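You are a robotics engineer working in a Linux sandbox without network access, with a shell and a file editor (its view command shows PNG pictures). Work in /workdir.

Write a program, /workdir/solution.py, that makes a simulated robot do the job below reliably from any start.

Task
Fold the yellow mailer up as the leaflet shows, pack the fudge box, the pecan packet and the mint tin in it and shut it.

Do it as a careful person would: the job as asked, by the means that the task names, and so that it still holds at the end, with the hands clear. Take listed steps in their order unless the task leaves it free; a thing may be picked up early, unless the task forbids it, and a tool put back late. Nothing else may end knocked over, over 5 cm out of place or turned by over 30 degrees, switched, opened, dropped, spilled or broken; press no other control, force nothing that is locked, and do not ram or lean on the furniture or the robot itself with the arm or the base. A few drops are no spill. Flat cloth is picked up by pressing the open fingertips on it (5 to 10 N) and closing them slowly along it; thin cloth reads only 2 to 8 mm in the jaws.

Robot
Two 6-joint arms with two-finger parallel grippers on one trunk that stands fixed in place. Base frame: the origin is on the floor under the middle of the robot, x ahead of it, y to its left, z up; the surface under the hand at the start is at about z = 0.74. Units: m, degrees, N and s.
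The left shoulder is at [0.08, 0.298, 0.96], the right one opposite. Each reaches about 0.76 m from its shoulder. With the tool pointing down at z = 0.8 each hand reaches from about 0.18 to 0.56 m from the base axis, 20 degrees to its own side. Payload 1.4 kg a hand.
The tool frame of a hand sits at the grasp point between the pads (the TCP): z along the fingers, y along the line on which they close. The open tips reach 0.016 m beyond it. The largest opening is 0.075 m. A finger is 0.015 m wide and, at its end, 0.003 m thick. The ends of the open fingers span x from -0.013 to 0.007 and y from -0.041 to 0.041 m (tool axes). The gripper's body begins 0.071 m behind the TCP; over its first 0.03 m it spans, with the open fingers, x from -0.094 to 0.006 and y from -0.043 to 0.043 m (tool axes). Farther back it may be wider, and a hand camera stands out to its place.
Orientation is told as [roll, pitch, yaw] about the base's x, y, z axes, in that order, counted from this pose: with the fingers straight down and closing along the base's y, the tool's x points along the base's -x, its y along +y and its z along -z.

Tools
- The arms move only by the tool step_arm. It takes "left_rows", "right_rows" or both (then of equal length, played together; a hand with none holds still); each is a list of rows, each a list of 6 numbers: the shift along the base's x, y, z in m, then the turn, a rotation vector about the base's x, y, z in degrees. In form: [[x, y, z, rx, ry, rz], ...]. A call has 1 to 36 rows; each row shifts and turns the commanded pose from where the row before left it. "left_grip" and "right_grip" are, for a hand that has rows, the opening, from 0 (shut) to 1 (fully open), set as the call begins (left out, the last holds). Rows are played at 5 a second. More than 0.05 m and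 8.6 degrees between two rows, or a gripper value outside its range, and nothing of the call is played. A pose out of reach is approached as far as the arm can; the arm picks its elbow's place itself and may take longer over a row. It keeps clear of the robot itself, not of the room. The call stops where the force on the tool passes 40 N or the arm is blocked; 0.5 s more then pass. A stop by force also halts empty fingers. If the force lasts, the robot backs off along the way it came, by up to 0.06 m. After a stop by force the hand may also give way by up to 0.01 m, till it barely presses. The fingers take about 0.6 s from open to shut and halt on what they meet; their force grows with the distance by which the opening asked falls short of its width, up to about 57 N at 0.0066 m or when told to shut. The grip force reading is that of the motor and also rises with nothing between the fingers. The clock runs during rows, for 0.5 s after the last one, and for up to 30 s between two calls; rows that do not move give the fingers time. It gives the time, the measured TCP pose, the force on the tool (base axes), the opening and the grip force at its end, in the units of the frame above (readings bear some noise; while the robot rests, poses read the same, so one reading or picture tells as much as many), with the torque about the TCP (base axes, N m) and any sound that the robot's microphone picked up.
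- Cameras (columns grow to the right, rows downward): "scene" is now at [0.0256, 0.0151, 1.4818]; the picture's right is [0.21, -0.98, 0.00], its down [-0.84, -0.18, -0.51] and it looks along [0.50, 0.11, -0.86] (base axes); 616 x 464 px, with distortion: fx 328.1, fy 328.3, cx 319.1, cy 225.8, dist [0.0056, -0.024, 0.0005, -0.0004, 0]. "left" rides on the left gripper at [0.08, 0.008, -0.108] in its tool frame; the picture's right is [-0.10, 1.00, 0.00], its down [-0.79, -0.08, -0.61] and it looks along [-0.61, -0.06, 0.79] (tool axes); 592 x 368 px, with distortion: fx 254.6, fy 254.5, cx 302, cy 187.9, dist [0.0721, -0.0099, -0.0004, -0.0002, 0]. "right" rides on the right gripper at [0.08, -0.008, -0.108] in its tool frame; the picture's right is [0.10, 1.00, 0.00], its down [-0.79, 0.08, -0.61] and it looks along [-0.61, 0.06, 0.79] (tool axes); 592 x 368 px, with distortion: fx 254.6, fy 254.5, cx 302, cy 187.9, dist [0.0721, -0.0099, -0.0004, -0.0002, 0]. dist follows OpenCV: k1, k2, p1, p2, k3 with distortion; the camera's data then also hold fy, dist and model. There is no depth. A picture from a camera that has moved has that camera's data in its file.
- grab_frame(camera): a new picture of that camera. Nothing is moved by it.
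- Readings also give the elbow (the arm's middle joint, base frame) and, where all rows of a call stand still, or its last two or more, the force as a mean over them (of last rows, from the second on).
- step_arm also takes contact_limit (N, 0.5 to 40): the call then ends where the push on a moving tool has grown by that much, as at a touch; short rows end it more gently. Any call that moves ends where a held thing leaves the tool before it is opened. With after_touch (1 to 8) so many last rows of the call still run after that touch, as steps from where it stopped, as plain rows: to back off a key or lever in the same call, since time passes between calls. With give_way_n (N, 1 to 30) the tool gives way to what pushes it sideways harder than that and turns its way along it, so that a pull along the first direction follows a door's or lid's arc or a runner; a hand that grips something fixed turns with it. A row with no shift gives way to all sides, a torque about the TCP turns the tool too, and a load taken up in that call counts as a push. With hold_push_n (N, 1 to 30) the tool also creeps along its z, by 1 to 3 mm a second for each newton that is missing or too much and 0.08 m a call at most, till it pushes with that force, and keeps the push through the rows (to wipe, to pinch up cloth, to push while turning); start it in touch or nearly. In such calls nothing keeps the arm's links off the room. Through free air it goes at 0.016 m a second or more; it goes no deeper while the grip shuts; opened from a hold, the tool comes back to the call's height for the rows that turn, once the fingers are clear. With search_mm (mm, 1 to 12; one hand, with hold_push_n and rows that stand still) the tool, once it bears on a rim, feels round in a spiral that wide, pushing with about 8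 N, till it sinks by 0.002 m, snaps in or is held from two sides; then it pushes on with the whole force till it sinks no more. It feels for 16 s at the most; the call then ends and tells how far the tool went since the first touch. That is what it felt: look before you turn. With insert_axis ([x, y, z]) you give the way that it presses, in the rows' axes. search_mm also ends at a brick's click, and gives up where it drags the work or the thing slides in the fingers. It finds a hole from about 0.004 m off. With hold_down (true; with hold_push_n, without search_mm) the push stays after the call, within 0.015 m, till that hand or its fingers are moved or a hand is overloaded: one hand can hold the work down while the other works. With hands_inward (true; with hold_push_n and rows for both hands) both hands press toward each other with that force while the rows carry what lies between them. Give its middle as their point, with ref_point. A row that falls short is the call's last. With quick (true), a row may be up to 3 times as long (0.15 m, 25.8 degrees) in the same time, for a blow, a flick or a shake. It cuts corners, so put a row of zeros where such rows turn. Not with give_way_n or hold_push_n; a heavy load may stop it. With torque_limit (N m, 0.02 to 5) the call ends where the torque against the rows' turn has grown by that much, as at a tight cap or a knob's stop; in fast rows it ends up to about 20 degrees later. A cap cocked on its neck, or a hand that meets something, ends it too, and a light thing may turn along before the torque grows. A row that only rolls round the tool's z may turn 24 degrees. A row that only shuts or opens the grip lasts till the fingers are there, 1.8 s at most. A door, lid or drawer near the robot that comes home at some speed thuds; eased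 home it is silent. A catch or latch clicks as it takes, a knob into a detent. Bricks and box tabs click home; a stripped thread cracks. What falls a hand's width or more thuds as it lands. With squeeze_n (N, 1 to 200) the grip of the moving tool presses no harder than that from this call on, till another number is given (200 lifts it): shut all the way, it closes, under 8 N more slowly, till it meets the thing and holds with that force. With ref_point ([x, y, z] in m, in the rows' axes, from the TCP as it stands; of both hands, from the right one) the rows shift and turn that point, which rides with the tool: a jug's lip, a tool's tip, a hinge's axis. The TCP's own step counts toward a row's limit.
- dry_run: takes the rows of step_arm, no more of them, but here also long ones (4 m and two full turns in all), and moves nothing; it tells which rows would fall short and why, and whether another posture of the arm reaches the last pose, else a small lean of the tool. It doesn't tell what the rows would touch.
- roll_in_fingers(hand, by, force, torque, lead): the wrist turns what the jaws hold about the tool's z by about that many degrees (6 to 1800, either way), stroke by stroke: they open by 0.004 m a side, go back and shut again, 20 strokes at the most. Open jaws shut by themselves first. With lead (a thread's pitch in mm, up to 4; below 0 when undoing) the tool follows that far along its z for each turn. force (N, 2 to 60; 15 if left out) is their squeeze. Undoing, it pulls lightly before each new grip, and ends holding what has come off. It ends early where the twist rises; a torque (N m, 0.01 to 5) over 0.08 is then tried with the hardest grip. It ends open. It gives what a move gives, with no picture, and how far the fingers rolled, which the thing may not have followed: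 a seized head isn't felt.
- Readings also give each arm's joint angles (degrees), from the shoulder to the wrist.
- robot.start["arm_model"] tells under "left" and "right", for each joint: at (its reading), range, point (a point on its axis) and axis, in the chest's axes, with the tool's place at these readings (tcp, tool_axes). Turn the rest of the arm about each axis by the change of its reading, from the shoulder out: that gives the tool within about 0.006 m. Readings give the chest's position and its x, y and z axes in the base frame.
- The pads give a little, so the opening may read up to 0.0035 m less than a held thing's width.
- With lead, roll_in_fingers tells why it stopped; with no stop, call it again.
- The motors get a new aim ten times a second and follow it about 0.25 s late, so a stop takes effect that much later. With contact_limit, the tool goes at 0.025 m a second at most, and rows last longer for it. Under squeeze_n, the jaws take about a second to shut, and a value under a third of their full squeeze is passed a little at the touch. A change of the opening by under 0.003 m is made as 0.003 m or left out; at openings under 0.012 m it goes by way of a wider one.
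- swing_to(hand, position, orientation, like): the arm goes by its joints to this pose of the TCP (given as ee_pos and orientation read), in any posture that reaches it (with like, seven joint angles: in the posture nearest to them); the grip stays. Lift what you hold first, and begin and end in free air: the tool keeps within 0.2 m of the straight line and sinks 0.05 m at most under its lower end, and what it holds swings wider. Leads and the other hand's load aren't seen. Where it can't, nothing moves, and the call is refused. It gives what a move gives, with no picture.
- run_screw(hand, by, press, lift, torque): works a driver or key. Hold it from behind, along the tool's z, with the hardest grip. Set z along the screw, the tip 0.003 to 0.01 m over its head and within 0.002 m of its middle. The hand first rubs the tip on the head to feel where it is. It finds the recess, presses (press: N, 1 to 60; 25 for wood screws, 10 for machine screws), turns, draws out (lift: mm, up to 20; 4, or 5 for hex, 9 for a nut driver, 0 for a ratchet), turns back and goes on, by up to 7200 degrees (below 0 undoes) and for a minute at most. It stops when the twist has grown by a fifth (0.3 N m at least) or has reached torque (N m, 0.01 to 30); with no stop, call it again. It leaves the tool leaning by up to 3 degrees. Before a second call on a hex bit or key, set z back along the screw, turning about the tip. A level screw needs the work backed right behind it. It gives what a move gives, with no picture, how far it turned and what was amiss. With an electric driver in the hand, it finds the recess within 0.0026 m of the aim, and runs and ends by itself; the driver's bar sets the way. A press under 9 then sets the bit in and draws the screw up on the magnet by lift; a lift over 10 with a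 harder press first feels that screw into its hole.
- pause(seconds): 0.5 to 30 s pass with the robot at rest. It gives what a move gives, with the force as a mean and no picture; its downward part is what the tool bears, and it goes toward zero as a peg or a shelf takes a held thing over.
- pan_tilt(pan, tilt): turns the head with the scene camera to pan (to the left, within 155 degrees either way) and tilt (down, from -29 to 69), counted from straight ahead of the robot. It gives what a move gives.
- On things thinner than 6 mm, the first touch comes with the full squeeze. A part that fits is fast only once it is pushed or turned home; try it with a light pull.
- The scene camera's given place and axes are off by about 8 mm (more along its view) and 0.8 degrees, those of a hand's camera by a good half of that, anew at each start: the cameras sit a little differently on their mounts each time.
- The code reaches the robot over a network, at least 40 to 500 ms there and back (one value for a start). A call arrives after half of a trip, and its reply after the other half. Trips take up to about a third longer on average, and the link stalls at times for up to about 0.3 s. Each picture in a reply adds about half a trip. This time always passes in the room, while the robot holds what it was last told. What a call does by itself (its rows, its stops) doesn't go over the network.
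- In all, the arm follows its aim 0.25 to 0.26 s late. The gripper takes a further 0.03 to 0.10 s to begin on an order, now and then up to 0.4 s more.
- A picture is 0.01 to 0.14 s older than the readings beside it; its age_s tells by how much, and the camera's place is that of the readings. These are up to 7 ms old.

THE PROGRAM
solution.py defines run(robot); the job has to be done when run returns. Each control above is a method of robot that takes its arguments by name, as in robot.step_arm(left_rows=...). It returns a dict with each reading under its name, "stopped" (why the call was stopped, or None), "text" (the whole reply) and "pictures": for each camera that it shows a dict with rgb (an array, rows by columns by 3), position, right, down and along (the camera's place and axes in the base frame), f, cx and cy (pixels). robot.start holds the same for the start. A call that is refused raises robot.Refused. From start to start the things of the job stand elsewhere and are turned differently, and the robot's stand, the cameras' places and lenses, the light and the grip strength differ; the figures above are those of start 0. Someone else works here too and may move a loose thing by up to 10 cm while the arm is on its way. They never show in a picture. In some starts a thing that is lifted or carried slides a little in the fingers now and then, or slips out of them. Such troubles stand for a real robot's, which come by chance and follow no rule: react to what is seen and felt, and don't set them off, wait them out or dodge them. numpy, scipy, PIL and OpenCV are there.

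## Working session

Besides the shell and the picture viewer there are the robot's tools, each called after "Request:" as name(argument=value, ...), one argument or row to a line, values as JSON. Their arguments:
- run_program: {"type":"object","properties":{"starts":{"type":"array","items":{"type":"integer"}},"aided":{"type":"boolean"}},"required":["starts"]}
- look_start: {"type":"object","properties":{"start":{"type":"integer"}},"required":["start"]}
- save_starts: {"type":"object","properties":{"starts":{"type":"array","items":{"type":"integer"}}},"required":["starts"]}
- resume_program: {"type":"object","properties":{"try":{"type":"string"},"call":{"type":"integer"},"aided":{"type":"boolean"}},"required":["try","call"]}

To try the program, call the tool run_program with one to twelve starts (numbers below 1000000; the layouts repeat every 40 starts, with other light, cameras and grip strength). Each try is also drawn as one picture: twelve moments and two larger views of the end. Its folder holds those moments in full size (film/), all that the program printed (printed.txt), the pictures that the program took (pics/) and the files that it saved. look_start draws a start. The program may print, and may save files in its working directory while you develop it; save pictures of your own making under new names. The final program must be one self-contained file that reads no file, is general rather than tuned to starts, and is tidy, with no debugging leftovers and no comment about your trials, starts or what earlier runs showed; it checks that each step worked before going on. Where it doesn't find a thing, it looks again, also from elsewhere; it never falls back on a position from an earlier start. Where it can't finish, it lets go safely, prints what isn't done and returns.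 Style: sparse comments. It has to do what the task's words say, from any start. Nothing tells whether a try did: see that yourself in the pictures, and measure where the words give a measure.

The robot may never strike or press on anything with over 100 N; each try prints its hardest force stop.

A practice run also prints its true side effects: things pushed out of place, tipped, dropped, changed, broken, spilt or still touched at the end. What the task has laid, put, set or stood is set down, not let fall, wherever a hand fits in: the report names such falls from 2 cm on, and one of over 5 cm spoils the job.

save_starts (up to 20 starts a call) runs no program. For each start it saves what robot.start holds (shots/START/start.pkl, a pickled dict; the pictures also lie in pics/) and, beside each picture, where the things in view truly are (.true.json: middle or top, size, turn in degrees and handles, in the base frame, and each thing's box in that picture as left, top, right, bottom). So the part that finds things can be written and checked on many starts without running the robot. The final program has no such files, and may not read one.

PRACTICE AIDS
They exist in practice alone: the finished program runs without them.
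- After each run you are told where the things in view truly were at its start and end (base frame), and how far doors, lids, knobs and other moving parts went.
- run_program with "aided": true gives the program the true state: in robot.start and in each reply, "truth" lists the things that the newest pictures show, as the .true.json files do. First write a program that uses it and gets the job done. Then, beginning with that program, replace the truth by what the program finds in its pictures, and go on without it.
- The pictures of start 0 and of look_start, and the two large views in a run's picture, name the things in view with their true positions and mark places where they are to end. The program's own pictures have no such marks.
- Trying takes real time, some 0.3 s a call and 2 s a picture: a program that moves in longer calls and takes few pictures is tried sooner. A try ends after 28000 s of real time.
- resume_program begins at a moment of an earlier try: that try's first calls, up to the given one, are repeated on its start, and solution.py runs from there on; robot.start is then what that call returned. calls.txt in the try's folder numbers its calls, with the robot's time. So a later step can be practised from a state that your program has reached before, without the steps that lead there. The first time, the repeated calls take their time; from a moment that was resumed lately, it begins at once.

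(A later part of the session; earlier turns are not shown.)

```bash
cd /workdir && sed -n 1,280p steps.py
```

```text
from sight import *

END = {'back': 1, 'front': -1}
FACING = {'back': 0, 'front': 180}
SIDE_WAY = (160, 66, 50), (134, 80, 60), (108, 87, 72), (90, 92, 85)
WALL_WAY = (35, 0, 55), (32, 15, 52), (28, 30, 48), (22, 45, 36), (16, 60, 22), (11, 75, 10), (7, 90, 0), (2, 115, -3), (-3, 147, -10)


def laid(x, y, yaw):
    """The mailer's frame for a place on the table; at yaw 0 its lid points away from the robot."""
    return np.array([x, y, TABLE]), turn(Z, yaw - 90)


def within(frame, pose):
    return frame[0] + frame[1] @ pose[0], frame[1] @ pose[1]


def between(stages, steps):
    stages = np.array(stages, float)
    for a, b in zip(stages, stages[1:]):
        n = int(np.abs((b - a) / steps).max()) + 1
        yield from (a + (b - a) * k / n for k in range(1, n + 1))


class Flap:
    """A panel as something to take hold of: a point of its crease, the ways out from it and along it, and its length."""

    def __init__(self, panel, side, crease, out, along, length):
        self.panel, self.side, self.length = panel, side, MM * length
        self.crease, self.out, self.along = MM * np.r_[crease, 0], out, along
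        self.parent = PANELS[panel][0]

    def grip(self, bent, up=0, lean=28, camera=1):
        """The pinch on it in the mailer's frame, with itself and its parent folded by these angles."""
        R, t = fold({self.parent: up, self.panel: bent})[self.panel]
        tip = self.crease + (self.length - .019) * self.out + MM * (2 + lean / 6) * self.along
        return MM * t + R @ tip, hand_axes(R @ (self.out * cos(lean) + self.along * sin(lean)), -camera * R @ self.along)


EARS = {(side, wall): Flap(f'{side} {wall} ear', side, (90 * s, 82 * end), s * X, end * Y, 48.3) for side, s in SIGN.items() for wall, end in END.items()}
FRONTS = [Flap('front', side, (38 * s, -54), -Y, s * X, 65) for side, s in SIGN.items()]
HOLDS = {side: Flap('front', side, (56 * s, -54), -Y, s * X, 65) for side, s in SIGN.items()}
LINERS = {side: Flap(side + ' liner', side, (165.1 * s, -27), s * X, Y, 62.9) for side, s in SIGN.items()}


def span_pose(hinge, inward, camera, lean, roll, width, push=0):
    """Open jaws across a flat panel: one fingertip stays just behind its crease and bears the push."""
    T = turn(np.cross(Z, inward), roll)
    lever = T @ inward * (width / 2 + .0015)
    tip = hinge + .0015 * inward + (.0007 + .006 * sin(abs(lean))) * Z - lever
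    return tip, T @ hand_axes(Z * cos(lean) + camera * sin(lean), camera), np.r_[-push * Z, np.cross(lever, -push * Z)]


class Folder(Sight):
    def point(self, side, x, y, z):
        """A point of the mailer's frame in mm, with x toward that side."""
        return self.t + MM * self.vector(side, x, y, z)

    def vector(self, side, x, y, z):
        return self.R @ [SIGN[side] * x, y, z]

    def axes(self, side, elevation, azimuth, camera=(0, -1, 0)):
        return hand_axes(self.vector(side, *slope(elevation, azimuth)), self.vector(side, *camera))

    def placed(self, pose):
        return within((self.t, self.R), pose)

    def lay(self, near=0):
        return np.array([*self.t[:2], near + wrap(self.yaw() + 90 - near)])

    def width(self, hand):
        return self.reply[hand + '_grip_width']

    def hover(self, hand, tip, R, width, shift):
        self.play({hand: self.swing(hand, tip, R, shift)}, **{hand + '_grip': width / .075})
        self.settle(hand)

    def approach(self, tracks, **options):
        """Brings hands near the mailer, and makes sure that it still lies where it was."""
        self.play(tracks(), **options)
        if not self.holder and apart(self.glance()[0], self.t, self.yaw()) > 7:
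            self.away(*tracks())
            if self.locate() > 4:
                raise Moved('the mailer has moved')
            self.play(tracks(), **options)
        for hand in tracks():
            self.settle(hand)

    def near(self, hand, tip, R, width, shift):
        self.approach(lambda: {hand: self.swing(hand, tip, R, shift)}, **{hand + '_grip': width / .075})

    def skim(self, hand, start, end, R):
        """Moves the fingertips along the table; where they catch on it, tries again a little higher."""
        for lift in (0, .003, .006):
            self.move(hand, (start + .012 * unit(start - end) + (.012 + lift) * Z, R), (start + lift * Z,), step=.012)
            self.say('low', hand)
            if self.move(hand, (end + lift * Z,), step=.005, hold=1, contact_limit=15):
                return
        raise Trouble('the fingers catch on something')

    def lift(self, hand, *shifts):
        self.arm[hand].q = self.arm[hand].joints(self.reply)
        self.move(hand, (None, None, 0 * Z), *[(self.tip(hand) + shift,) for shift in shifts])

    def release(self, hand, width=.03, back=.05):
        self.move(hand, (None, None, 0 * Z), hold=1)
        self.move(hand, (None,), grip=width / .075, hold=3)
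        tip, R = self.arm[hand].place()
        self.move(hand, (tip - back * R[:, 2],))

    def span(self, hand, flap, place):
        """Catches a flat panel's edge with one finger and rolls it up, so that it stays raised a little."""
        length = flap.length
        wide = min(.075, length + .016)
        behind, level = (wide - length) / 2, -np.degrees(.0035 / wide)
        place = place[0] + behind * place[1], *place[1:]
        tip, R, _ = span_pose(*place, 10, wide)
        self.near(hand, tip, R, wide, .08 * Z)
        held = 0
        for tilt in (0, -1.3, 1.3, -2.5):
            self.move(hand, (tip + .011 * Z, R), step=.02, hold=1)
            self.move(hand, span_pose(*place, 10, wide, 1), span_pose(*place, 10, wide, 11), step=.004)
            while held < 2:
                self.move(hand, span_pose(*place, level + tilt, wide, 11), step=.005, hold=1)
                self.move(hand, span_pose(*place, level + tilt, length + behind, 11), step=.002, hold=6, grip=(length - .012) / .075, squeeze_n=8)
                width = self.width(hand)
                self.say('caught', hand)
                self.move(hand, *[span_pose(*place, a, width, 11) for a in np.linspace(0, 42, 7)], step=.01)
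                self.say('rolled', hand)
                caught = self.reply[hand + '_gripper_force'] > 2
                self.move(hand, span_pose(*place, 42, wide, 11), grip=wide / .075, step=.01, hold=2)
                if not caught:
                    break
                held += 1
            self.lift(hand, .012 * Z, .04 * Z - .02 * place[1])
            if held == 2:
                break
        self.lift(hand, .03 * Z)
        self.say('spanned', hand)
        if not held:
            raise Trouble(f'the edge of the {flap.panel} was not caught')
        self.expect(flap.panel, 24 if flap.panel == 'front' else 18)

    def span_place(self, flap, camera, lean):
        return self.t + self.R @ flap.crease, -self.R @ flap.out, camera * self.R @ flap.along, lean

    def plan_span(self, flap):
        """The best margin, hand and place for spanning that panel."""
        plans = []
        for hand in HANDS:
            for camera in (-1, 1):
                for lean in (0, 8, -8, 16):
                    place = self.span_place(flap, camera, lean)
                    poses = [span_pose(*place, roll, flap.length - .012) for roll in (-3, 20, 42)]
                    poses.append((poses[-1][0] + .05 * Z, poses[-1][1]))
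                    plans.append((min(self.arm[hand].margin(poses), 25) - abs(lean) / 4, hand, place))
        return max(plans, key=lambda plan: plan[0])

    def first_bend(self, flap):
        """The angle at which a panel is pinched: the hand has to clear the table."""
        return max(self.angles[flap.panel], 22 if self.angles.get(flap.parent, 0) > 25 else 55)

    def take(self, hand, flap, lean=28, camera=1):
        """Raises a panel if need be, brings one finger under it and pinches it."""
        up = self.angles.get(flap.parent, 0)
        if up < 25 and self.angles[flap.panel] < 12:
            _, spanner, place = self.plan_span(flap)
            self.away(OTHER[spanner])
            self.span(spanner, flap, place)
            if spanner != hand:
                self.away(spanner)
            self.locate()
        raised = self.angles[flap.panel]
        tip, R = self.placed(flap.grip(self.first_bend(flap), up, lean, camera))
        if up > 25 or raised > 36:
            self.near(hand, tip, R, .045, .02 * Z - .04 * R[:, 2])
            self.move(hand, (tip - .04 * R[:, 2], R), (tip,), step=.01, hold=1)
            return self.pinch(hand, flap.panel)
        out = self.R @ flap.out
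        edge = self.t + self.R @ flap.crease + flap.length * (out * cos(raised) + Z * sin(raised))
        middle = edge - .019 * (out * cos(55) + Z * sin(55)) + .0225 * (Z * cos(55) - out * sin(55))
        start = tip + out * ((middle - tip) @ out) + Z * (max(middle[2], TABLE + .0155 + .0075 * sin(abs(lean))) - tip[2])
        way = out + Z * max(0, raised - 22) / 23
        self.near(hand, start, R, .045, .04 * way + .04 * Z)
        self.skim(hand, start + .025 * way, start, R)
        self.say('scooped', hand)
        self.doubts[flap.panel] = 20
        self.pinch(hand, flap.panel, tip)

    def pinch(self, hand, panel, tip=None, squeeze=200):
        self.move(hand, (tip,), grip=0, squeeze_n=squeeze, step=.003, hold=4 + (squeeze < 200))
        self.say('pinched', hand)
        self.check_hold(hand, panel)

    def check_hold(self, hand, panel):
        if self.width(hand) < .001:
            raise Trouble(f'the {panel} is not in the fingers')

    def carry(self, hand, grip, stages, push=0):
        """Leads the pinched mailer through stages: x, y, yaw and the angles that the grip takes."""
        steps = [.02, .02, 6, 6, 6][:len(stages[0])]
        self.move(hand, *[(*within(laid(*s[:3]), grip(*s[3:])), -push * Z) for s in between(stages, steps)], hold=1)
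        self.t, self.R = laid(*stages[-1][:3])
        self.check_hold(hand, 'mailer')

    def outline(self):
        frames = fold(self.angles)
        return MM * np.concatenate([frames[name][1] + panel[3] @ frames[name][0].T for name, panel in PANELS.items()])

    def lane(self, yaw, x, outline):
        """The place nearest to x at which the mailer, so turned, is clear of the robot and the leaflet."""
        reach = outline @ laid(0, 0, yaw)[1][0]
        return min(max(x, .12 - reach.min()), self.leaflet - .015 - reach.max())

    def plan_carry(self, hand, grip, goal):
        """How much of the way to the goal would be left and its cost, and the stages that this hand can lead it through."""
        here, outline, arm, plans = self.lay(), self.outline(), self.arm[hand], []
        try:
            first = arm.posture(*self.placed(grip))
        except OutOfReach:
            return (np.inf, 0), []
        for swing in (goal[2] - here[2]) % 360 - np.array([0, 360]):
            for x, y in ((.38, 0), (.34, 0), (.36, .05), (.36, -.05)):
                yaws = np.linspace(here[2], here[2] + swing, int(abs(swing) / 15) + 2)
                stages = [here, *[(self.lane(yaw, x, outline), y, yaw) for yaw in yaws], (*goal[:2], yaws[-1])]
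                q, least, done = first, 20, [here]
                for stage in between(stages, (.04, .04, 15)):
                    q, error = arm.real.solve(*within(laid(*stage), grip), q)
                    room = arm.room(q) if error < 5e-4 else 0
                    if room < 7:
                        break
                    least = min(least, room)
                    done.append(stage)
                left = abs(wrap(done[-1][2] - goal[2])) + 400 * np.linalg.norm(done[-1][:2] - goal[:2])
                plans.append(((round(left / 5), abs(swing) / 20 + 40 * abs(y) - least), done))
        return min(plans, key=lambda plan: plan[0])

    def wall_start(self, hand, wall):
        yaw = FACING[wall] - SIGN[hand] * WALL_WAY[0][0]
        return np.array([self.lane(yaw, .42 if wall == 'front' else .39, self.outline()), .06 * SIGN[hand], yaw])

    def ears(self, wall):
        """The ear by which each hand may raise this wall; its other ear has to stay flat."""
        sides = [side for side in HANDS if self.angles[f'{OTHER[side]} {wall} ear'] < 8]
        return {side if wall == 'back' else OTHER[side]: EARS[side, wall] for side in sides}

    def flap_room(self, hand, flap, lean=28, camera=1, bends=()):
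        up = self.angles.get(flap.parent, 0)
        poses = [self.placed(flap.grip(bent, up, lean, camera)) for bent in (self.first_bend(flap), *bends)]
        room = self.arm[hand].margin([(poses[0][0] - .04 * poses[0][1][:, 2] + .02 * Z, poses[0][1]), *poses])
        if room < 3 or up > 25 or self.angles[flap.panel] > 12:
            return room
        on_table = (self.t + self.R @ (flap.crease + (flap.length + .012) * flap.out))[0] > self.edge + .02
        return min(room, self.plan_span(flap)[0] + 2) if on_table else -1

    def wall_way(self, hand, wall):
        start, goal, s, now = self.lay(FACING[wall]), self.wall_start(hand, wall), SIGN[hand], self.angles[wall]
        way = [(np.interp(up, [30, 90], [goal[0], .42]), s * np.interp(up, [0, 90], [.06, .04]), FACING[wall] - s * yaw, up, bent) for yaw, up, bent in WALL_WAY]
        return [(*start, now, self.first_bend(self.ears(wall)[hand])), *[stage for stage in way if stage[3] > now - 5]]

    def ready_hand(self, wall):
        """The hand that can raise this wall from where the mailer lies."""
        for hand, ear in self.ears(wall).items():
            way = self.wall_way(hand, wall)
            poses = [within(laid(*s[:3]), ear.grip(s[4], s[3])) for s in between(way, (.04, .04, 15, 15, 15))]
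            if abs(way[0][2] - way[1][2]) < 40 and self.flap_room(hand, ear) > 6 and self.arm[hand].margin(poses) > 4:
                return hand

    def lead(self, wall):
        """Takes the mailer by a flap toward a place from which this wall is raised."""
        plans = []
        flaps = [*FRONTS, *self.ears('back').values(), *self.ears('front').values()] if self.angles['front'] < 25 else FRONTS
        for flap in flaps:
            goals = [self.wall_start(hand, wall) for hand, ear in self.ears(wall).items() if flap.parent != wall or flap is ear]
            cost = 6 * (flap.panel == 'front') + 8 * (self.angles[flap.panel] < 12)
            for hand in HANDS:
                for lean in (0, -18, 18):
                    for camera in (1, -1):
                        if self.flap_room(hand, flap, lean, camera, (70, 85)) > 5:
                            for goal in goals:
```

```bash
cd /workdir && sed -n 281,540p steps.py
```

```text
                                (left, effort), stages = self.plan_carry(hand, flap.grip(85, 0, lean, camera), goal)
                                plans.append(((left, effort + cost), stages, hand, flap, lean, camera))
        if not plans:
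            raise Trouble('no flap of the mailer is within reach')
        score, stages, hand, flap, lean, camera = min(plans, key=lambda plan: plan[0])
        self.note('lead', score, np.round(stages[-1], 2), hand, flap.panel, lean, camera)
        self.take(hand, flap, lean, camera)
        stages = [(*stages[0], self.first_bend(flap)), *[(*stage, 85) for stage in stages]]
        self.expect(flap.panel, max(self.angles[flap.panel], 42), 3 if self.angles[flap.panel] > 60 else 10)
        self.carry(hand, lambda bent: flap.grip(bent, 0, lean, camera), stages)
        self.let_go(hand)

    def let_go(self, hand):
        self.say('let go', hand)
        self.release(hand, .04)
        self.holder, self.angles['front'] = None, min(self.angles['front'], 75)
        self.away(hand)
        self.locate()

    def raise_wall(self, wall):
        """By one of its ears, bends a wall well over and brings it back."""
        for _ in range(5):
            hand = self.ready_hand(wall)
            if hand:
                break
            self.lead(wall)
        else:
            raise Trouble('the mailer could not be turned')
        ear, s = self.ears(wall)[hand], SIGN[hand]
        self.take(hand, ear)
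        stages = self.wall_way(hand, wall)
        grip = lambda up, bent: ear.grip(bent, up)
        self.doubts.update({wall: 35, ear.panel: 20})
        self.carry(hand, grip, stages, 2)
        self.say('top', hand)
        self.carry(hand, grip, [*stages[:-4:-1], (.40, -.06 * s, 180 - 15 * s, 82, 0) if wall == 'front' else (.40, 0, 0, 75, 0)], 0)
        self.expect(wall, 72, 3 if wall == 'front' else 12)
        self.expect(ear.panel, 5, 10 if wall == 'back' else 3)
        self.say('back', hand)
        self.let_go(hand)

    def sweep(self, hand, wall):
        """Pushes an ear in with the fingertips, as far as its crease goes."""
        s, end, up = SIGN[hand], END[wall], self.angles[wall]

        def pose(bent, gap=0):
            R, t = fold({wall: up, f'{hand} {wall} ear': bent})[f'{hand} {wall} ear']
            tip = MM * np.maximum(t + R @ [s * 124, end * 70, -4 - gap], [-np.inf, -np.inf, 11])
            return self.t + self.R @ tip, self.axes(hand, 55, end * np.interp(bent, [0, 140], [10, -20]), (-1, -.6, .8))
        tip, R = pose(0, 16)
        self.hover(hand, tip, R, 0, self.vector(hand, .045, 0, .07))
        self.move(hand, (tip + self.vector(hand, .045, 0, .005), R), (tip,), step=.015)
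        self.say('behind', hand)
        self.move(hand, *map(pose, range(0, 91, 10)), step=.01)
        self.say('90', hand)
        self.move(hand, *map(pose, range(100, 151, 10)), step=.01, hold=1)
        self.say('swept', hand)
        self.move(hand, pose(120, 6), (self.point(hand, 125, end * 18, 30),), (self.point(hand, 160, end * 18, 90),), step=.02)
        self.say('out', hand)

    def fold_ear(self, hand, wall):
        ear = f'{hand} {wall} ear'
        for _ in range(3):
            self.sweep(hand, wall)
            self.expect(ear, 76, 30)
            self.locate()
            if self.angles[ear] > 35:
                return self.expect(ear, 76)
            self.note('TROUBLE', 'ear', ear)
        raise Trouble(f'the {ear} does not stay in')

    def hold_front(self, hand, goal=(.40, 0, 0)):
        """Takes the front wall, brings the mailer to its place and holds it down; that wall leans out, so its ears are off the sides."""
        if self.holder == hand:
            return
        if self.holder:
            self.let_go(self.holder)
        flap = HOLDS[hand]
        self.take(hand, flap, 22, -1)
        self.carry(hand, lambda bent: flap.grip(bent, 0, 22, -1), [(*self.lay(), self.first_bend(flap)), (*self.lay(), 78), (*goal, 78)])
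        self.move(hand, (None, None, self.vector(hand, 0, 1.2, -6)), hold=1)
        self.holder, self.angles['front'] = hand, 78
        self.locate()
        self.say('held', hand)

    def right_front(self, hand):
        tip, R = self.arm[hand].place()
        crease, swing = self.point(hand, 0, -54, 0), turn(self.R[:, 0], self.angles['front'] - 89)
        self.move(hand, (crease + swing @ (tip - crease), swing @ R, -6 * Z), step=.004, hold=1)
        self.angles['front'] = 88

    def fold_ears(self, hand):
        self.hold_front(OTHER[hand])
        if self.angles[hand + ' liner'] < 10:
            self.span(hand, LINERS[hand], self.span_place(LINERS[hand], -1, 8))
            self.locate()
        for wall in ('back', 'front'):
            self.fold_ear(hand, wall)
        self.crease_side(hand)
        if hand == LEFT:
            self.away(hand)

    def press(self, hand, force):
        self.move(hand, (None, None, -force * Z), hold=1)

    def side_pose(self, hand, x, z, elevation=90, lean=28):
        """A pose whose jaws close across the hand's own side of the mailer."""
        back = cos(lean) * slope(elevation, 0) - sin(lean) * Y
        return self.point(hand, x, np.interp(z, [20, 50], [-12, -22]), z), hand_axes(self.vector(hand, *back), self.vector(hand, 0, -1, 0))

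    def side_way(self, hand, *stages, **options):
        self.move(hand, *[self.side_pose(hand, *stage) for stage in stages], **{'step': .012, **options})

    def stand(self, hand):
        """Stands a half raised side up between the open jaws and pinches it together with the front ear."""
        self.side_way(hand, (200, 127, 50), grip=.6, step=.03, hold=1)
        self.settle(hand)
        self.side_way(hand, (152, 69, 50), (140, 68, 56), (116, 68, 68, 30), (94, 63, 85, 38), (92, 51, 90, 38), step=.012)
        self.say('stood', hand)
        self.doubts[hand + ' wall'] = 30
        self.right_front(OTHER[hand])
        self.say('front', *HANDS)
        self.pinch(hand, 'side wall')
        if self.width(hand) < .0036:
            raise Trouble(f'the {hand} front ear is not in the fingers')
        self.expect(hand + ' wall', 88)
        self.press(hand, 8)

    def crease_side(self, hand):
        """Stands a side up and lets it spring back half way; from there it cannot lever the ears up."""
        tip, R = self.side_pose(hand, 237, 7, 42)
        self.hover(hand, tip, R, 0, self.vector(hand, .012, 0, .06))
        self.skim(hand, tip, self.side_pose(hand, 217, 7, 42)[0], R)
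        self.say('under', hand)
        self.side_way(hand, (199, 24, 43), (180, 46, 46), *SIDE_WAY, step=.015, hold=3)
        self.say('stood', hand)
        self.side_way(hand, SIDE_WAY[1], (185, 75, 55), (205, 140, 60), step=.02)
        self.expect(hand + ' wall', 42)
        self.expect(hand + ' liner', 24)

    def right_back(self, hand):
        """Brings the back wall upright by its ear; the other side, pressed against its other ear, keeps it so."""
        ear = EARS[hand, 'back']
        up, bent = self.angles['back'], self.angles[ear.panel]
        self.hover(hand, *self.placed(ear.grip(bent, up, 42)), .03, .085 * Z)
        self.move(hand, self.placed(ear.grip(bent, up, 42)), step=.012)
        self.pinch(hand, ear.panel, squeeze=14)
        self.move(hand, *[self.placed(ear.grip(88, a, 42)) for a in np.linspace(up, 90, 6)], (None, None, self.vector(hand, 0, -1.5, -2)), step=.008, hold=1)
        self.say('upright', hand)
        self.move(OTHER[hand], (None, None, self.vector(OTHER[hand], -4, 0, -11)), hold=2)
        self.release(hand, .025, .07)
        self.move(hand, self.side_pose(hand, 130, 150, 70))
        self.expect('back', 86, 10)

    def roll(self, hand):
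        """Stands a half raised side up and rolls its liner over the ears, down between the open jaws."""
        self.sounds = ''
        self.side_way(hand, (215, 140, 50), (215, 60, 46), grip=0, step=.03)
        self.settle(hand)
        self.side_way(hand, *SIDE_WAY, step=.015)
        self.say('stood', hand)
        self.side_way(hand, (88, 92), grip=.044 / .075, squeeze_n=200, hold=1)
        self.side_way(hand, (82, 78), (80, 64), (80, 50, 92), step=.008)
        self.say('down', hand)
        self.side_way(hand, (77, 32, 95), (80, 20, 96), (86, 19, 96), step=.006)
        self.say('low', hand)

    def lock(self, hand):
        """Squeezes the liner's tabs over their slots, then drags them down with a lighter grip till they click."""
        for squeeze in (30, 45):
            self.move(hand, (None,), grip=0, squeeze_n=squeeze, hold=7)
            self.say('squeezed', hand)
            if self.width(hand) < .014:
                break
        for push in (21, 25, 25, 25, 25, 25):
            self.side_way(hand, (88, 27, 94), grip=.017 / .075, squeeze_n=200, hold=1)
            self.move(hand, (None,), grip=0, squeeze_n=13, hold=5)
            self.say('gripped', hand)
            self.move(hand, (None, None, -push * Z), hold=2, contact_limit=30)
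            self.say('dragged', hand)
            self.press(hand, 6)
            self.move(hand, (None,), grip=.017 / .075, squeeze_n=200, hold=2)
            self.press(hand, 0)
            self.say('eased', hand)
            if 'click' in self.sounds:
                break
        self.side_way(hand, (88, 40), (88, 90), grip=.3, step=.03)
        self.settle(hand)

    def seat(self, hand):
        self.side_way(hand, (86, 90), grip=.004 / .075, hold=4)
        self.follow(hand, [(*self.side_pose(hand, 86, z), -push * Z) for z, push in ((80, 0), (74, 0), (70, 0), (70, 16))])
        self.say('seated', hand)
        self.lift(hand, .04 * Z)
        for panel, angle in (('wall', 90), ('rim', 87), ('liner', 92)):
            self.expect(f'{hand} {panel}', angle, 1)
        for wall in END:
            self.expect(wall, 90, 2)

    def hold_side(self, hand):
        self.hover(hand, *self.side_pose(hand, 90, 48), .035, .06 * Z)
        self.side_way(hand, (90, 48))
        self.pinch(hand, 'side wall', squeeze=20)
        self.press(hand, 8)
        self.say('holds', hand)

    def close_side(self, hand):
        for _ in range(3):
            self.locate()
            self.roll(hand)
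            self.lock(hand)
            self.seat(hand)
            self.side_way(hand, (215, 150, 60), step=.03)
            self.doubts[hand + ' wall'] = 25
            self.locate()
            if self.angles[hand + ' wall'] > 75:
                return self.expect(hand + ' wall', 90, 1)
            self.note('TROUBLE', 'not locked', hand)
            for panel in ('rim', 'liner'):
                self.expect(f'{hand} {panel}', 55, 15)
        raise Trouble(f'the {hand} side does not lock')

    def fold_left_side(self):
        self.hold_front(LEFT)
        self.locate()
        self.stand(RIGHT)
        self.release(LEFT, .04)
        self.holder = RIGHT
        self.locate()
        self.right_back(LEFT)
        self.close_side(LEFT)

    def fold_right_side(self):
        self.hold_side(LEFT)
        if self.holder == RIGHT:
            self.release(RIGHT, .04, .03)
            self.move(RIGHT, self.side_pose(RIGHT, 130, 150, 70))
            self.expect('right wall', 46, 10)
        self.holder = LEFT
        self.close_side(RIGHT)
        self.away(RIGHT)

    def centre(self):
        """Slides the box, held by a side, to where its lid is in reach."""
        x, y, yaw = self.lay()
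        if self.holder or abs(x - .45) > .015 or abs(y) > .025 or abs(yaw) > 7:
            hand = self.holder or (LEFT if y > 0 else RIGHT)
            if not self.holder:
                self.hold_side(hand)
            self.slide(hand)

    def slide(self, hand):
        tip, R = self.side_pose(hand, 90, 48)
        grip = self.R.T @ (tip - self.t), self.R.T @ R
        self.press(hand, 0)
        self.carry(hand, lambda: grip, [self.lay(), (.45, 0, 0)])
        self.release(hand, .03, .06)
        self.holder = None
        self.away(hand)
        self.locate()
```

```bash
cd /workdir && cat pack.py && cat sight.py
```

```text
from steps import *

LEAN = 33


def grasp(middle, yaw, lean):
    """The grip across an item whose underside has this middle; the hand leans along it, toward yaw."""
    along = slope(0, yaw)
    return middle + (.006 + .0065 * abs(sin(lean))) * Z - .005 * sin(lean) * along, hand_axes(Z * cos(lean) + along * sin(lean), along)


class Packer(Folder):
    def views(self):
        yield self.look('scene')
        for x, y in ((.27, .42), (.3, .25), (.52, .33)):
            for hand in HANDS:
                pose = self.vantage(hand, np.array([x, -SIGN[hand] * y, TABLE]), Z, -X if x > .4 else SIGN[hand] * -Y, .2)
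                if self.arm[hand].margin([pose]) > 0:
                    self.play({hand: self.swing(hand, *pose)}, 2, **{hand + '_grip': 1})
                    view = self.look(hand)
                    self.away(hand)
                    yield view

    def spot(self, *names):
        """Where these items lie on the table: the middle of the underside and the turn."""
        found = {}
        for view in self.views():
            for name in set(names) - set(found):
                reach = (self.leaflet - .1) / 2 / MM
                _, middle, yaw = find_item(view, name, (.13 + MM * reach, 0), (reach, 600), range(0, 180, 12), 3)
                score, middle, yaw = find_item(view, name, middle, 6, yaw + np.arange(-10, 11, 2), 1)
                self.seen_item(name, score, middle, yaw)
                if score > 1.15:
                    found[name] = middle, yaw
            if len(found) == len(names):
                self.items.update(found)
                return
        raise Trouble(f'the {min(set(names) - set(found))} is not in sight')

    def grasp_room(self, hand, middle, yaw, lean):
        tip, R = grasp(middle, yaw, lean)
        return self.arm[hand].margin([(tip, R), (tip + .035 * Z, R), (tip - .06 * R[:, 2] + .02 * Z, R)])

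    def plan_grasp(self, name, leans):
        middle, yaw = self.items[name]
        hands = HANDS if middle[1] > 0 else HANDS[::-1]
        for hand in hands[:1 + (abs(middle[1]) < .1)]:
            for lean in leans:
                room, best = max((self.grasp_room(hand, middle, a, lean), a) for a in (yaw, yaw + 180))
                if room > (3 if lean != LEAN else 6):
                    return hand, best, lean

    def pick(self, name, hand, yaw, lean):
        middle = self.items[name][0]
        tip, R = grasp(middle, yaw, lean)
        self.hover(hand, tip, R, .075, .02 * Z - .06 * R[:, 2])
        self.move(hand, (None,))
        score, middle, yaw = find_item(self.look(hand), name, middle, 20, yaw + np.arange(-24, 25, 2), 1)
        self.seen_item(name, score, middle, yaw)
        if score < 1:
            raise Moved(f'the {name} is not where it was')
        tip, R = grasp(middle, yaw, lean)
        self.follow(hand, [(tip - gap * R[:, 2], R, 0 * Z) for gap in (.04, .03, .022, 0)])
        self.move(hand, (None,), grip=0, squeeze_n=15, hold=6)
        self.say('grip', hand)
        self.check_load(hand, name)
        self.loaded = True
        self.move(hand, (tip + .032 * Z,), step=.02)

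    def check_load(self, hand, name):
        if abs(self.width(hand) - MM * ITEMS[name][1]) > .006:
            raise Trouble(f'the {name} is not in the fingers')

    def set_down(self, hand, name, middle, yaw, lean):
        tip, R = grasp(middle, yaw, lean)
        self.move(hand, (tip + .01 * Z, R), (tip - .002 * Z,), (None, None, -2 * Z), step=.01, hold=1)
        self.say('set', hand)
        self.check_load(hand, name)
        if self.tip(hand)[2] > tip[2] + .009:
            return False
        self.loaded = False
        self.move(hand, (tip, R, 0 * Z), grip=(ITEMS[name][1] + 16) / 75, squeeze_n=200, hold=3)
        return True

    def clearance(self, middle):
        """How far a place is beyond the room that the flat blank needs where it lies and where it is turned."""
        if self.angles['front'] > 25:
            return np.linalg.norm(middle - self.t) - .25
        blank = self.t + self.outline() @ self.R.T
        return min(np.linalg.norm(middle[:2] - (.38, 0)) - .36, np.linalg.norm((blank - middle)[:, :2], axis=1).min() - .09)

    def berth(self, name, hand, lean):
        """A free place at that hand's side, where it can set the item down now and take it for packing later."""
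        others = np.array([middle for other, (middle, _) in self.items.items() if other != name] + [np.zeros(3)])
        places = [np.array([x, -SIGN[hand] * y, TABLE]) for x in np.arange(self.edge + .06, min(self.leaflet - .07, .55), .02) for y in np.arange(.26, .47, .02)]
        places = [p for p in places if np.linalg.norm(others - p, axis=1).min() > .105]
        places.sort(key=lambda p: np.linalg.norm(p - self.items[name][0]) - 8 * min(self.clearance(p), .02))
        for later, now in ((14, 12), (14, 4), (8, 3)):
            for place in places:
                for yaw in 180 + SIGN[hand] * np.array([20, 45]):
                    if self.grasp_room(hand, place, yaw, LEAN) > later and self.grasp_room(hand, place, yaw, lean) > now:
                        return place, yaw
        raise Trouble(f'there is no room for the {name}')

    def rake(self, name):
        """Draws an item that no hand can grip to where one can."""
        middle, yaw = self.items[name]
        hand = LEFT if middle[1] > 0 else RIGHT
        way = (self.arm[hand].real.points[0] + .36 * X - middle) * [1, 1, 0]
        heading = np.degrees(np.arctan2(way[1], way[0]))
        half = MM * min(ITEMS[name][0] / max(abs(cos(heading - yaw)), .01), ITEMS[name][1] / max(abs(sin(heading - yaw)), .01)) / 2
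        for lean in (0, 20, 30, 40, 50, 56):
            start = middle - unit(way) * (half + .014 + .014 * np.tan(np.radians(lean))) + .005 * Z
            end = start + unit(way) * min(.11, np.linalg.norm(way) + .015)
            for camera in (90, -90):
                R = hand_axes(slope(90 - lean, heading), slope(0, heading + camera))
                if start[0] < self.leaflet - .01 and self.arm[hand].margin([(start, R), (start + .04 * Z, R), (end, R)]) > 3:
                    self.hover(hand, start, R, 0, .08 * Z + .05 * unit(way))
                    self.move(hand, (start + .04 * Z, R), (start,), (end,), step=.01, hold=1)
                    self.say('raked', hand)
                    self.lift(hand, .02 * Z - .008 * unit(way), .08 * Z)
                    return self.away(hand)
        raise Trouble(f'the {name} is out of reach')

    def park(self, name):
        for _ in range(4):
            plan = self.plan_grasp(name, (0, 12, 24, -15, -30))
            if plan:
                break
            self.rake(name)
            self.spot(name)
        else:
            raise Trouble(f'the {name} is out of reach')
        hand, _, lean = plan
        place, yaw = self.berth(name, hand, lean)
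        self.pick(name, *plan)
        self.play({hand: self.glide(hand, *grasp(place + .032 * Z, yaw, lean))})
        if not self.set_down(hand, name, place, yaw, lean):
            raise Trouble(f'the {name} does not come down')
        self.lift(hand, .08 * Z)
        self.away(hand)
        self.items[name] = place, yaw

    def clear_table(self):
        self.locate()
        self.spot(*ITEMS)
        for name in sorted(ITEMS, key=lambda name: self.clearance(self.items[name][0])):
            middle = self.items[name][0]
            if self.clearance(middle) < -.01 and self.clearance(self.berth(name, LEFT if middle[1] > 0 else RIGHT, 0)[0]) > self.clearance(middle) + .02:
                self.park(name)
                self.locate()

    def packed(self, name, floor):
        score, middle, yaw = find_item(self.look('scene'), name, self.t, (26, 60), range(0, 180, 10), 2, TABLE + MM * floor)
        self.seen_item(name, score, middle, yaw)
        return score > .4

    def lay_in(self, name, floor):
        self.spot(name)
        if not self.plan_grasp(name, [LEAN]) or self.clearance(self.items[name][0]) < 0:
            self.park(name)
            self.spot(name)
        plan = self.plan_grasp(name, [LEAN])
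        if not plan:
            raise Trouble(f'the {name} does not lie as it should')
        hand, aim = plan[0], (105 - ITEMS[name][0]) / 4
        self.pick(name, *plan)
        self.locate()

        def at(x, y, z):
            return grasp(self.point(hand, x, y, z), self.yaw() - 90, LEAN)
        self.play({hand: self.glide(hand, *at(240, -20, 32))})
        self.move(hand, at(170, -20, 38), at(150, -20, 82), at(20, -20, 82), at(0, -5, 82))
        for y in (aim, aim + 8, aim - 8):
            self.move(hand, (*at(0, y, 78), 0 * Z), step=.01, hold=1)
            self.say('over', hand)
            if self.set_down(hand, name, self.point(hand, 0, y, floor), self.yaw() - 90, LEAN):
                break
        else:
            raise Trouble(f'the {name} does not come down')
        self.move(hand, at(0, 0, floor + 30), at(0, -20, 90), at(160, -30, 110), step=.025)
        self.away(hand)

    def pack(self, name, floor):
        """Lays an item into the box, on what lies there, with its underside so many mm above the table."""
        if not self.packed(name, floor):
            self.centre()
            self.lay_in(name, floor)
            self.locate()
            if not self.packed(name, floor):
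                raise Trouble(f'the {name} is not in the box')
        del self.items[name]
from see import *

VANTAGES = (55, 90, 180, .13), (75, 150, 120, .1), (55, 135, 230, .11), (70, 110, 70, .11), (40, 80, 170, .14)


def apart(shape, t, yaw):
    """How far, in mm, the mailer's flaps lie from where that place and turn would have them."""
    return np.linalg.norm(shape.t - t) / MM + 2 * abs(wrap(shape.yaw - yaw))


def hand_axes(back, camera):
    """Tool axes from the direction fingertip to wrist and the side on which the camera is to be."""
    z = -unit(back)
    x = unit(camera - z * (z @ camera))
    return np.array([x, np.cross(z, x), z]).T


def slope(elevation, azimuth):
    return np.array([cos(elevation) * cos(azimuth), cos(elevation) * sin(azimuth), sin(elevation)])


class Sight(Body):
    """Keeps the mailer's frame (t, R), and fits the arms and cameras to pictures of the flat blank."""

    def __init__(self, robot):
        super().__init__(robot)
        self.start = {key: robot.start[key] for key in ('arm_model', 'chest axes', 'chest position')}
        self.error = {h: np.zeros(18) for h in HANDS}
        self.scene_error, self.backdrop = (np.zeros(3), np.eye(3)), 0
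        self.angles, self.doubts = dict.fromkeys(PANELS, 0.), {}

    def mount(self, hand, error):
        """A hand camera's place and axes, seen from the fingertips."""
        s = -SIGN[hand]
        along = unit([-.609, -.06 * s, .791])
        right = unit(np.cross([-.787, -.078 * s, -.612], along))
        return [.08, .0078 * s, -.1083] - TIP + error[12:15], rotation(error[15:]) @ np.array([right, np.cross(along, right), along]).T

    def look(self, camera):
        return self.view(camera, self.call('grab_frame', camera=camera)['pictures'][camera])

    def view(self, camera, picture):
        view = View(picture)
        if camera == 'scene':
            view.p, view.R = view.p + self.scene_error[0], self.scene_error[1] @ view.R
            view.hidden |= self.backdrop
            for hand in HANDS:
                (tip, R), elbow = self.felt(hand), np.array(self.reply[hand + '_elbow'])
                view.hide_hand(tip, R, self.reply[hand + '_grip_width'], 4)
                for limb in ((self.arm[hand].real.points[0], elbow, .075), (elbow, tip + R @ [-.04, 0, -.25], .07), (tip + R @ [-.04, 0, -.13], tip + R @ [-.06, 0, -.22], .08),
                             (tip + R @ [0, 0, -.128], tip + R @ [.083, 0, -.128], .028)):
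                    view.hide_limb(*limb)
            return view
        arm = self.arm[camera]
        place, axes = self.mount(camera, np.zeros(18))
        view.q = arm.read.solve(view.p - view.R @ axes.T @ place, view.R @ axes.T, arm.joints(self.reply), .1)[0]
        view.tip, view.tool = arm.place(view.q)
        place, axes = self.mount(camera, self.error[camera])
        view.p, view.R = view.tip + view.tool @ place, view.tool @ axes
        return view

    def note_backdrop(self, view, leaflet):
        """Keeps which pixels tell nothing of the mailer: the robot's chest, and yellow things beyond the work."""
        x, y = np.meshgrid(*map(np.arange, view.hidden.shape[::-1]))
        ground = view.on_plane(np.stack([x, y], -1), TABLE).reshape(*x.shape, 3)
        beyond = ((ground - leaflet[0]) @ unit(np.cross(leaflet[1] - leaflet[0], Z)) > .008) | (abs(ground[..., 1]) > .58)
        self.backdrop = cv2.dilate(np.uint8(beyond & (view.share > .33)), np.ones((5, 5))) | (ground[..., 0] < .21)

    def away(self, *hands):
        self.play({h: self.swing(h, np.array([.25, -SIGN[h] * .45, 1.]), turn(Y, -20) @ DOWN) for h in hands or HANDS})

    def vantage(self, hand, target, back, camera, distance):
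        """A pose from which the hand's camera sees the target past the fingertips."""
        R = hand_axes(back, camera)
        tip = target - distance * R @ unit([-.082, 0, .124])
        return tip, R

    def shoot(self, hand):
        view, width = self.look(hand), self.reply[hand + '_grip_width']
        corners = [np.array([.0065, s * (width / 2 + .001), 0]) for s in ((-1, 1) if width > .01 else (0,))]
        tips = [(corner, view.apex(view.project(view.tip + view.tool @ corner))) for corner in corners]
        view.hide_hand(view.tip, view.tool, width)
        t, yaw, _ = find_blank(view, self.t, 48, self.yaw() + np.arange(-8, 9, 2))
        R = turn(Z, yaw)
        if place_camera(view, t, R) >= 80:
            return dict(hand=hand, q=view.q, p=R.T @ (view.p - t), R=R.T @ view.R, lens=(view.K, view.dist), tips=[tip for tip in tips if tip[1] is not None])

    def yaw(self):
        return np.degrees(np.arctan2(self.R[1, 0], self.R[0, 0]))

    def adjust(self, shots, seen_from_above):
        """Fits the arms' errors and the blank's place to the hand cameras' shots."""
        spread = np.r_[[.035] * 6, [.003] * 3, [.009] * 3, [.007] * 3, [.008] * 3]
        lens = View.__new__(View)

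        def unpack(x):
            return dict(zip(HANDS, x[:36].reshape(2, 18) * spread)), seen_from_above.t + np.r_[.02 * x[36:38], 0], turn(Z, seen_from_above.yaw + 3 * x[38])

        def residuals(x):
            errors, t, R = unpack(x)
            chains, parts = {h: Chain(self.start, h, errors[h][:12]) for h in HANDS}, [x / 1.5]
            for shot in shots:
                tip, tool = chains[shot['hand']].forward(shot['q'])[:2]
                (lens.p, lens.R), (lens.K, lens.dist) = self.mount(shot['hand'], errors[shot['hand']]), shot['lens']
                seen = R @ shot['R'] @ lens.R.T
                parts += [(t + R @ shot['p'] - seen @ lens.p - tip) / .002, rotvec(seen @ tool.T) / .008]
                parts += [(lens.project(corner) - pixel) / .7 for corner, pixel in shot['tips']]
            return np.concatenate(parts)
        self.error, self.t, self.R = unpack(least_squares(residuals, np.zeros(39), 5))
        for h in HANDS:
            self.arm[h].real = Chain(self.start, h, self.error[h][:12])

    def survey(self):
        """Finds the flat blank and the leaflet from above, then fits both arms and all cameras to the blank."""
        self.away()
        scene = self.look('scene')
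        t, yaw, share = find_blank(scene, (.42, 0), 320, range(0, 360, 4))
        if share < .65:
            raise Trouble('the flat mailer is not in sight')
        self.find_leaflet(scene)
        blank, shots = Shape(scene, t, yaw, self.angles).fitted(self.angles, {}), []
        self.t, self.R = blank.t, turn(Z, blank.yaw)
        for hand in HANDS:
            s = -SIGN[hand]
            for elevation, azimuth, camera, distance in VANTAGES:
                for pull in (0, .04, .08, .12):
                    target = self.t + self.R @ [0, .02, 0] + pull * unit((self.arm[hand].real.points[0] - self.t) * [1, 1, 0])
                    try:
                        self.play({hand: self.swing(hand, *self.vantage(hand, target, slope(elevation, s * azimuth), slope(0, s * camera), distance))}, 3, **{hand + '_grip': 1})
                    except OutOfReach:
                        continue
                    shot = self.shoot(hand)
                    if apart(find_mailer(self.look('scene'), blank.t, blank.yaw, self.angles, {})[0], blank.t, blank.yaw) > 12:
                        raise Moved('the mailer has moved')
                    if shot:
                        shots.append(shot)
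                        self.adjust(shots, blank)
                    break
            self.away(hand)
            if sum(shot['hand'] == hand for shot in shots) < 2:
                raise Trouble(f'the {hand} camera does not see the mailer')
        scene = self.look('scene')
        if apart(find_mailer(scene, blank.t, blank.yaw, self.angles, {})[0], blank.t, blank.yaw) > 4:
            raise Moved('the mailer has moved')
        place_camera(scene, self.t, self.R, (.01, .025))
        self.scene_error = scene.p - scene.told[0], scene.R @ scene.told[1].T
        self.find_leaflet(scene)

    def find_leaflet(self, scene):
        score, foot = find_leaflet(scene)
        if score < .8:
            raise Trouble('the leaflet is not in sight')
        self.foot, self.leaflet, self.edge = foot, foot[:, 0].min(), foot[:, 0].mean() - .46
        self.note_backdrop(scene, foot)

    def expect(self, panel, angle, doubt=3):
        self.angles[panel], self.doubts[panel] = angle, doubt

    def glance(self):
        shape, share = find_mailer(self.look('scene'), self.t, self.yaw(), self.angles, self.doubts)
        self.seen(shape, share)
        return shape, share

    def locate(self):
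        """Finds the mailer and the angles of its doubtful panels from above; tells how far it is from where it was thought to be."""
        shape, share = self.glance()
        if share < .6:
            raise Trouble('the mailer does not look as it should')
        moved = apart(shape, self.t, self.yaw())
        self.t, self.R = shape.t, turn(Z, shape.yaw)
        self.angles.update({name: shape.angles[name] for name, doubt in self.doubts.items() if doubt > 5})
        self.doubts = {name: min(doubt, 10) for name, doubt in self.doubts.items()}
        return moved
```

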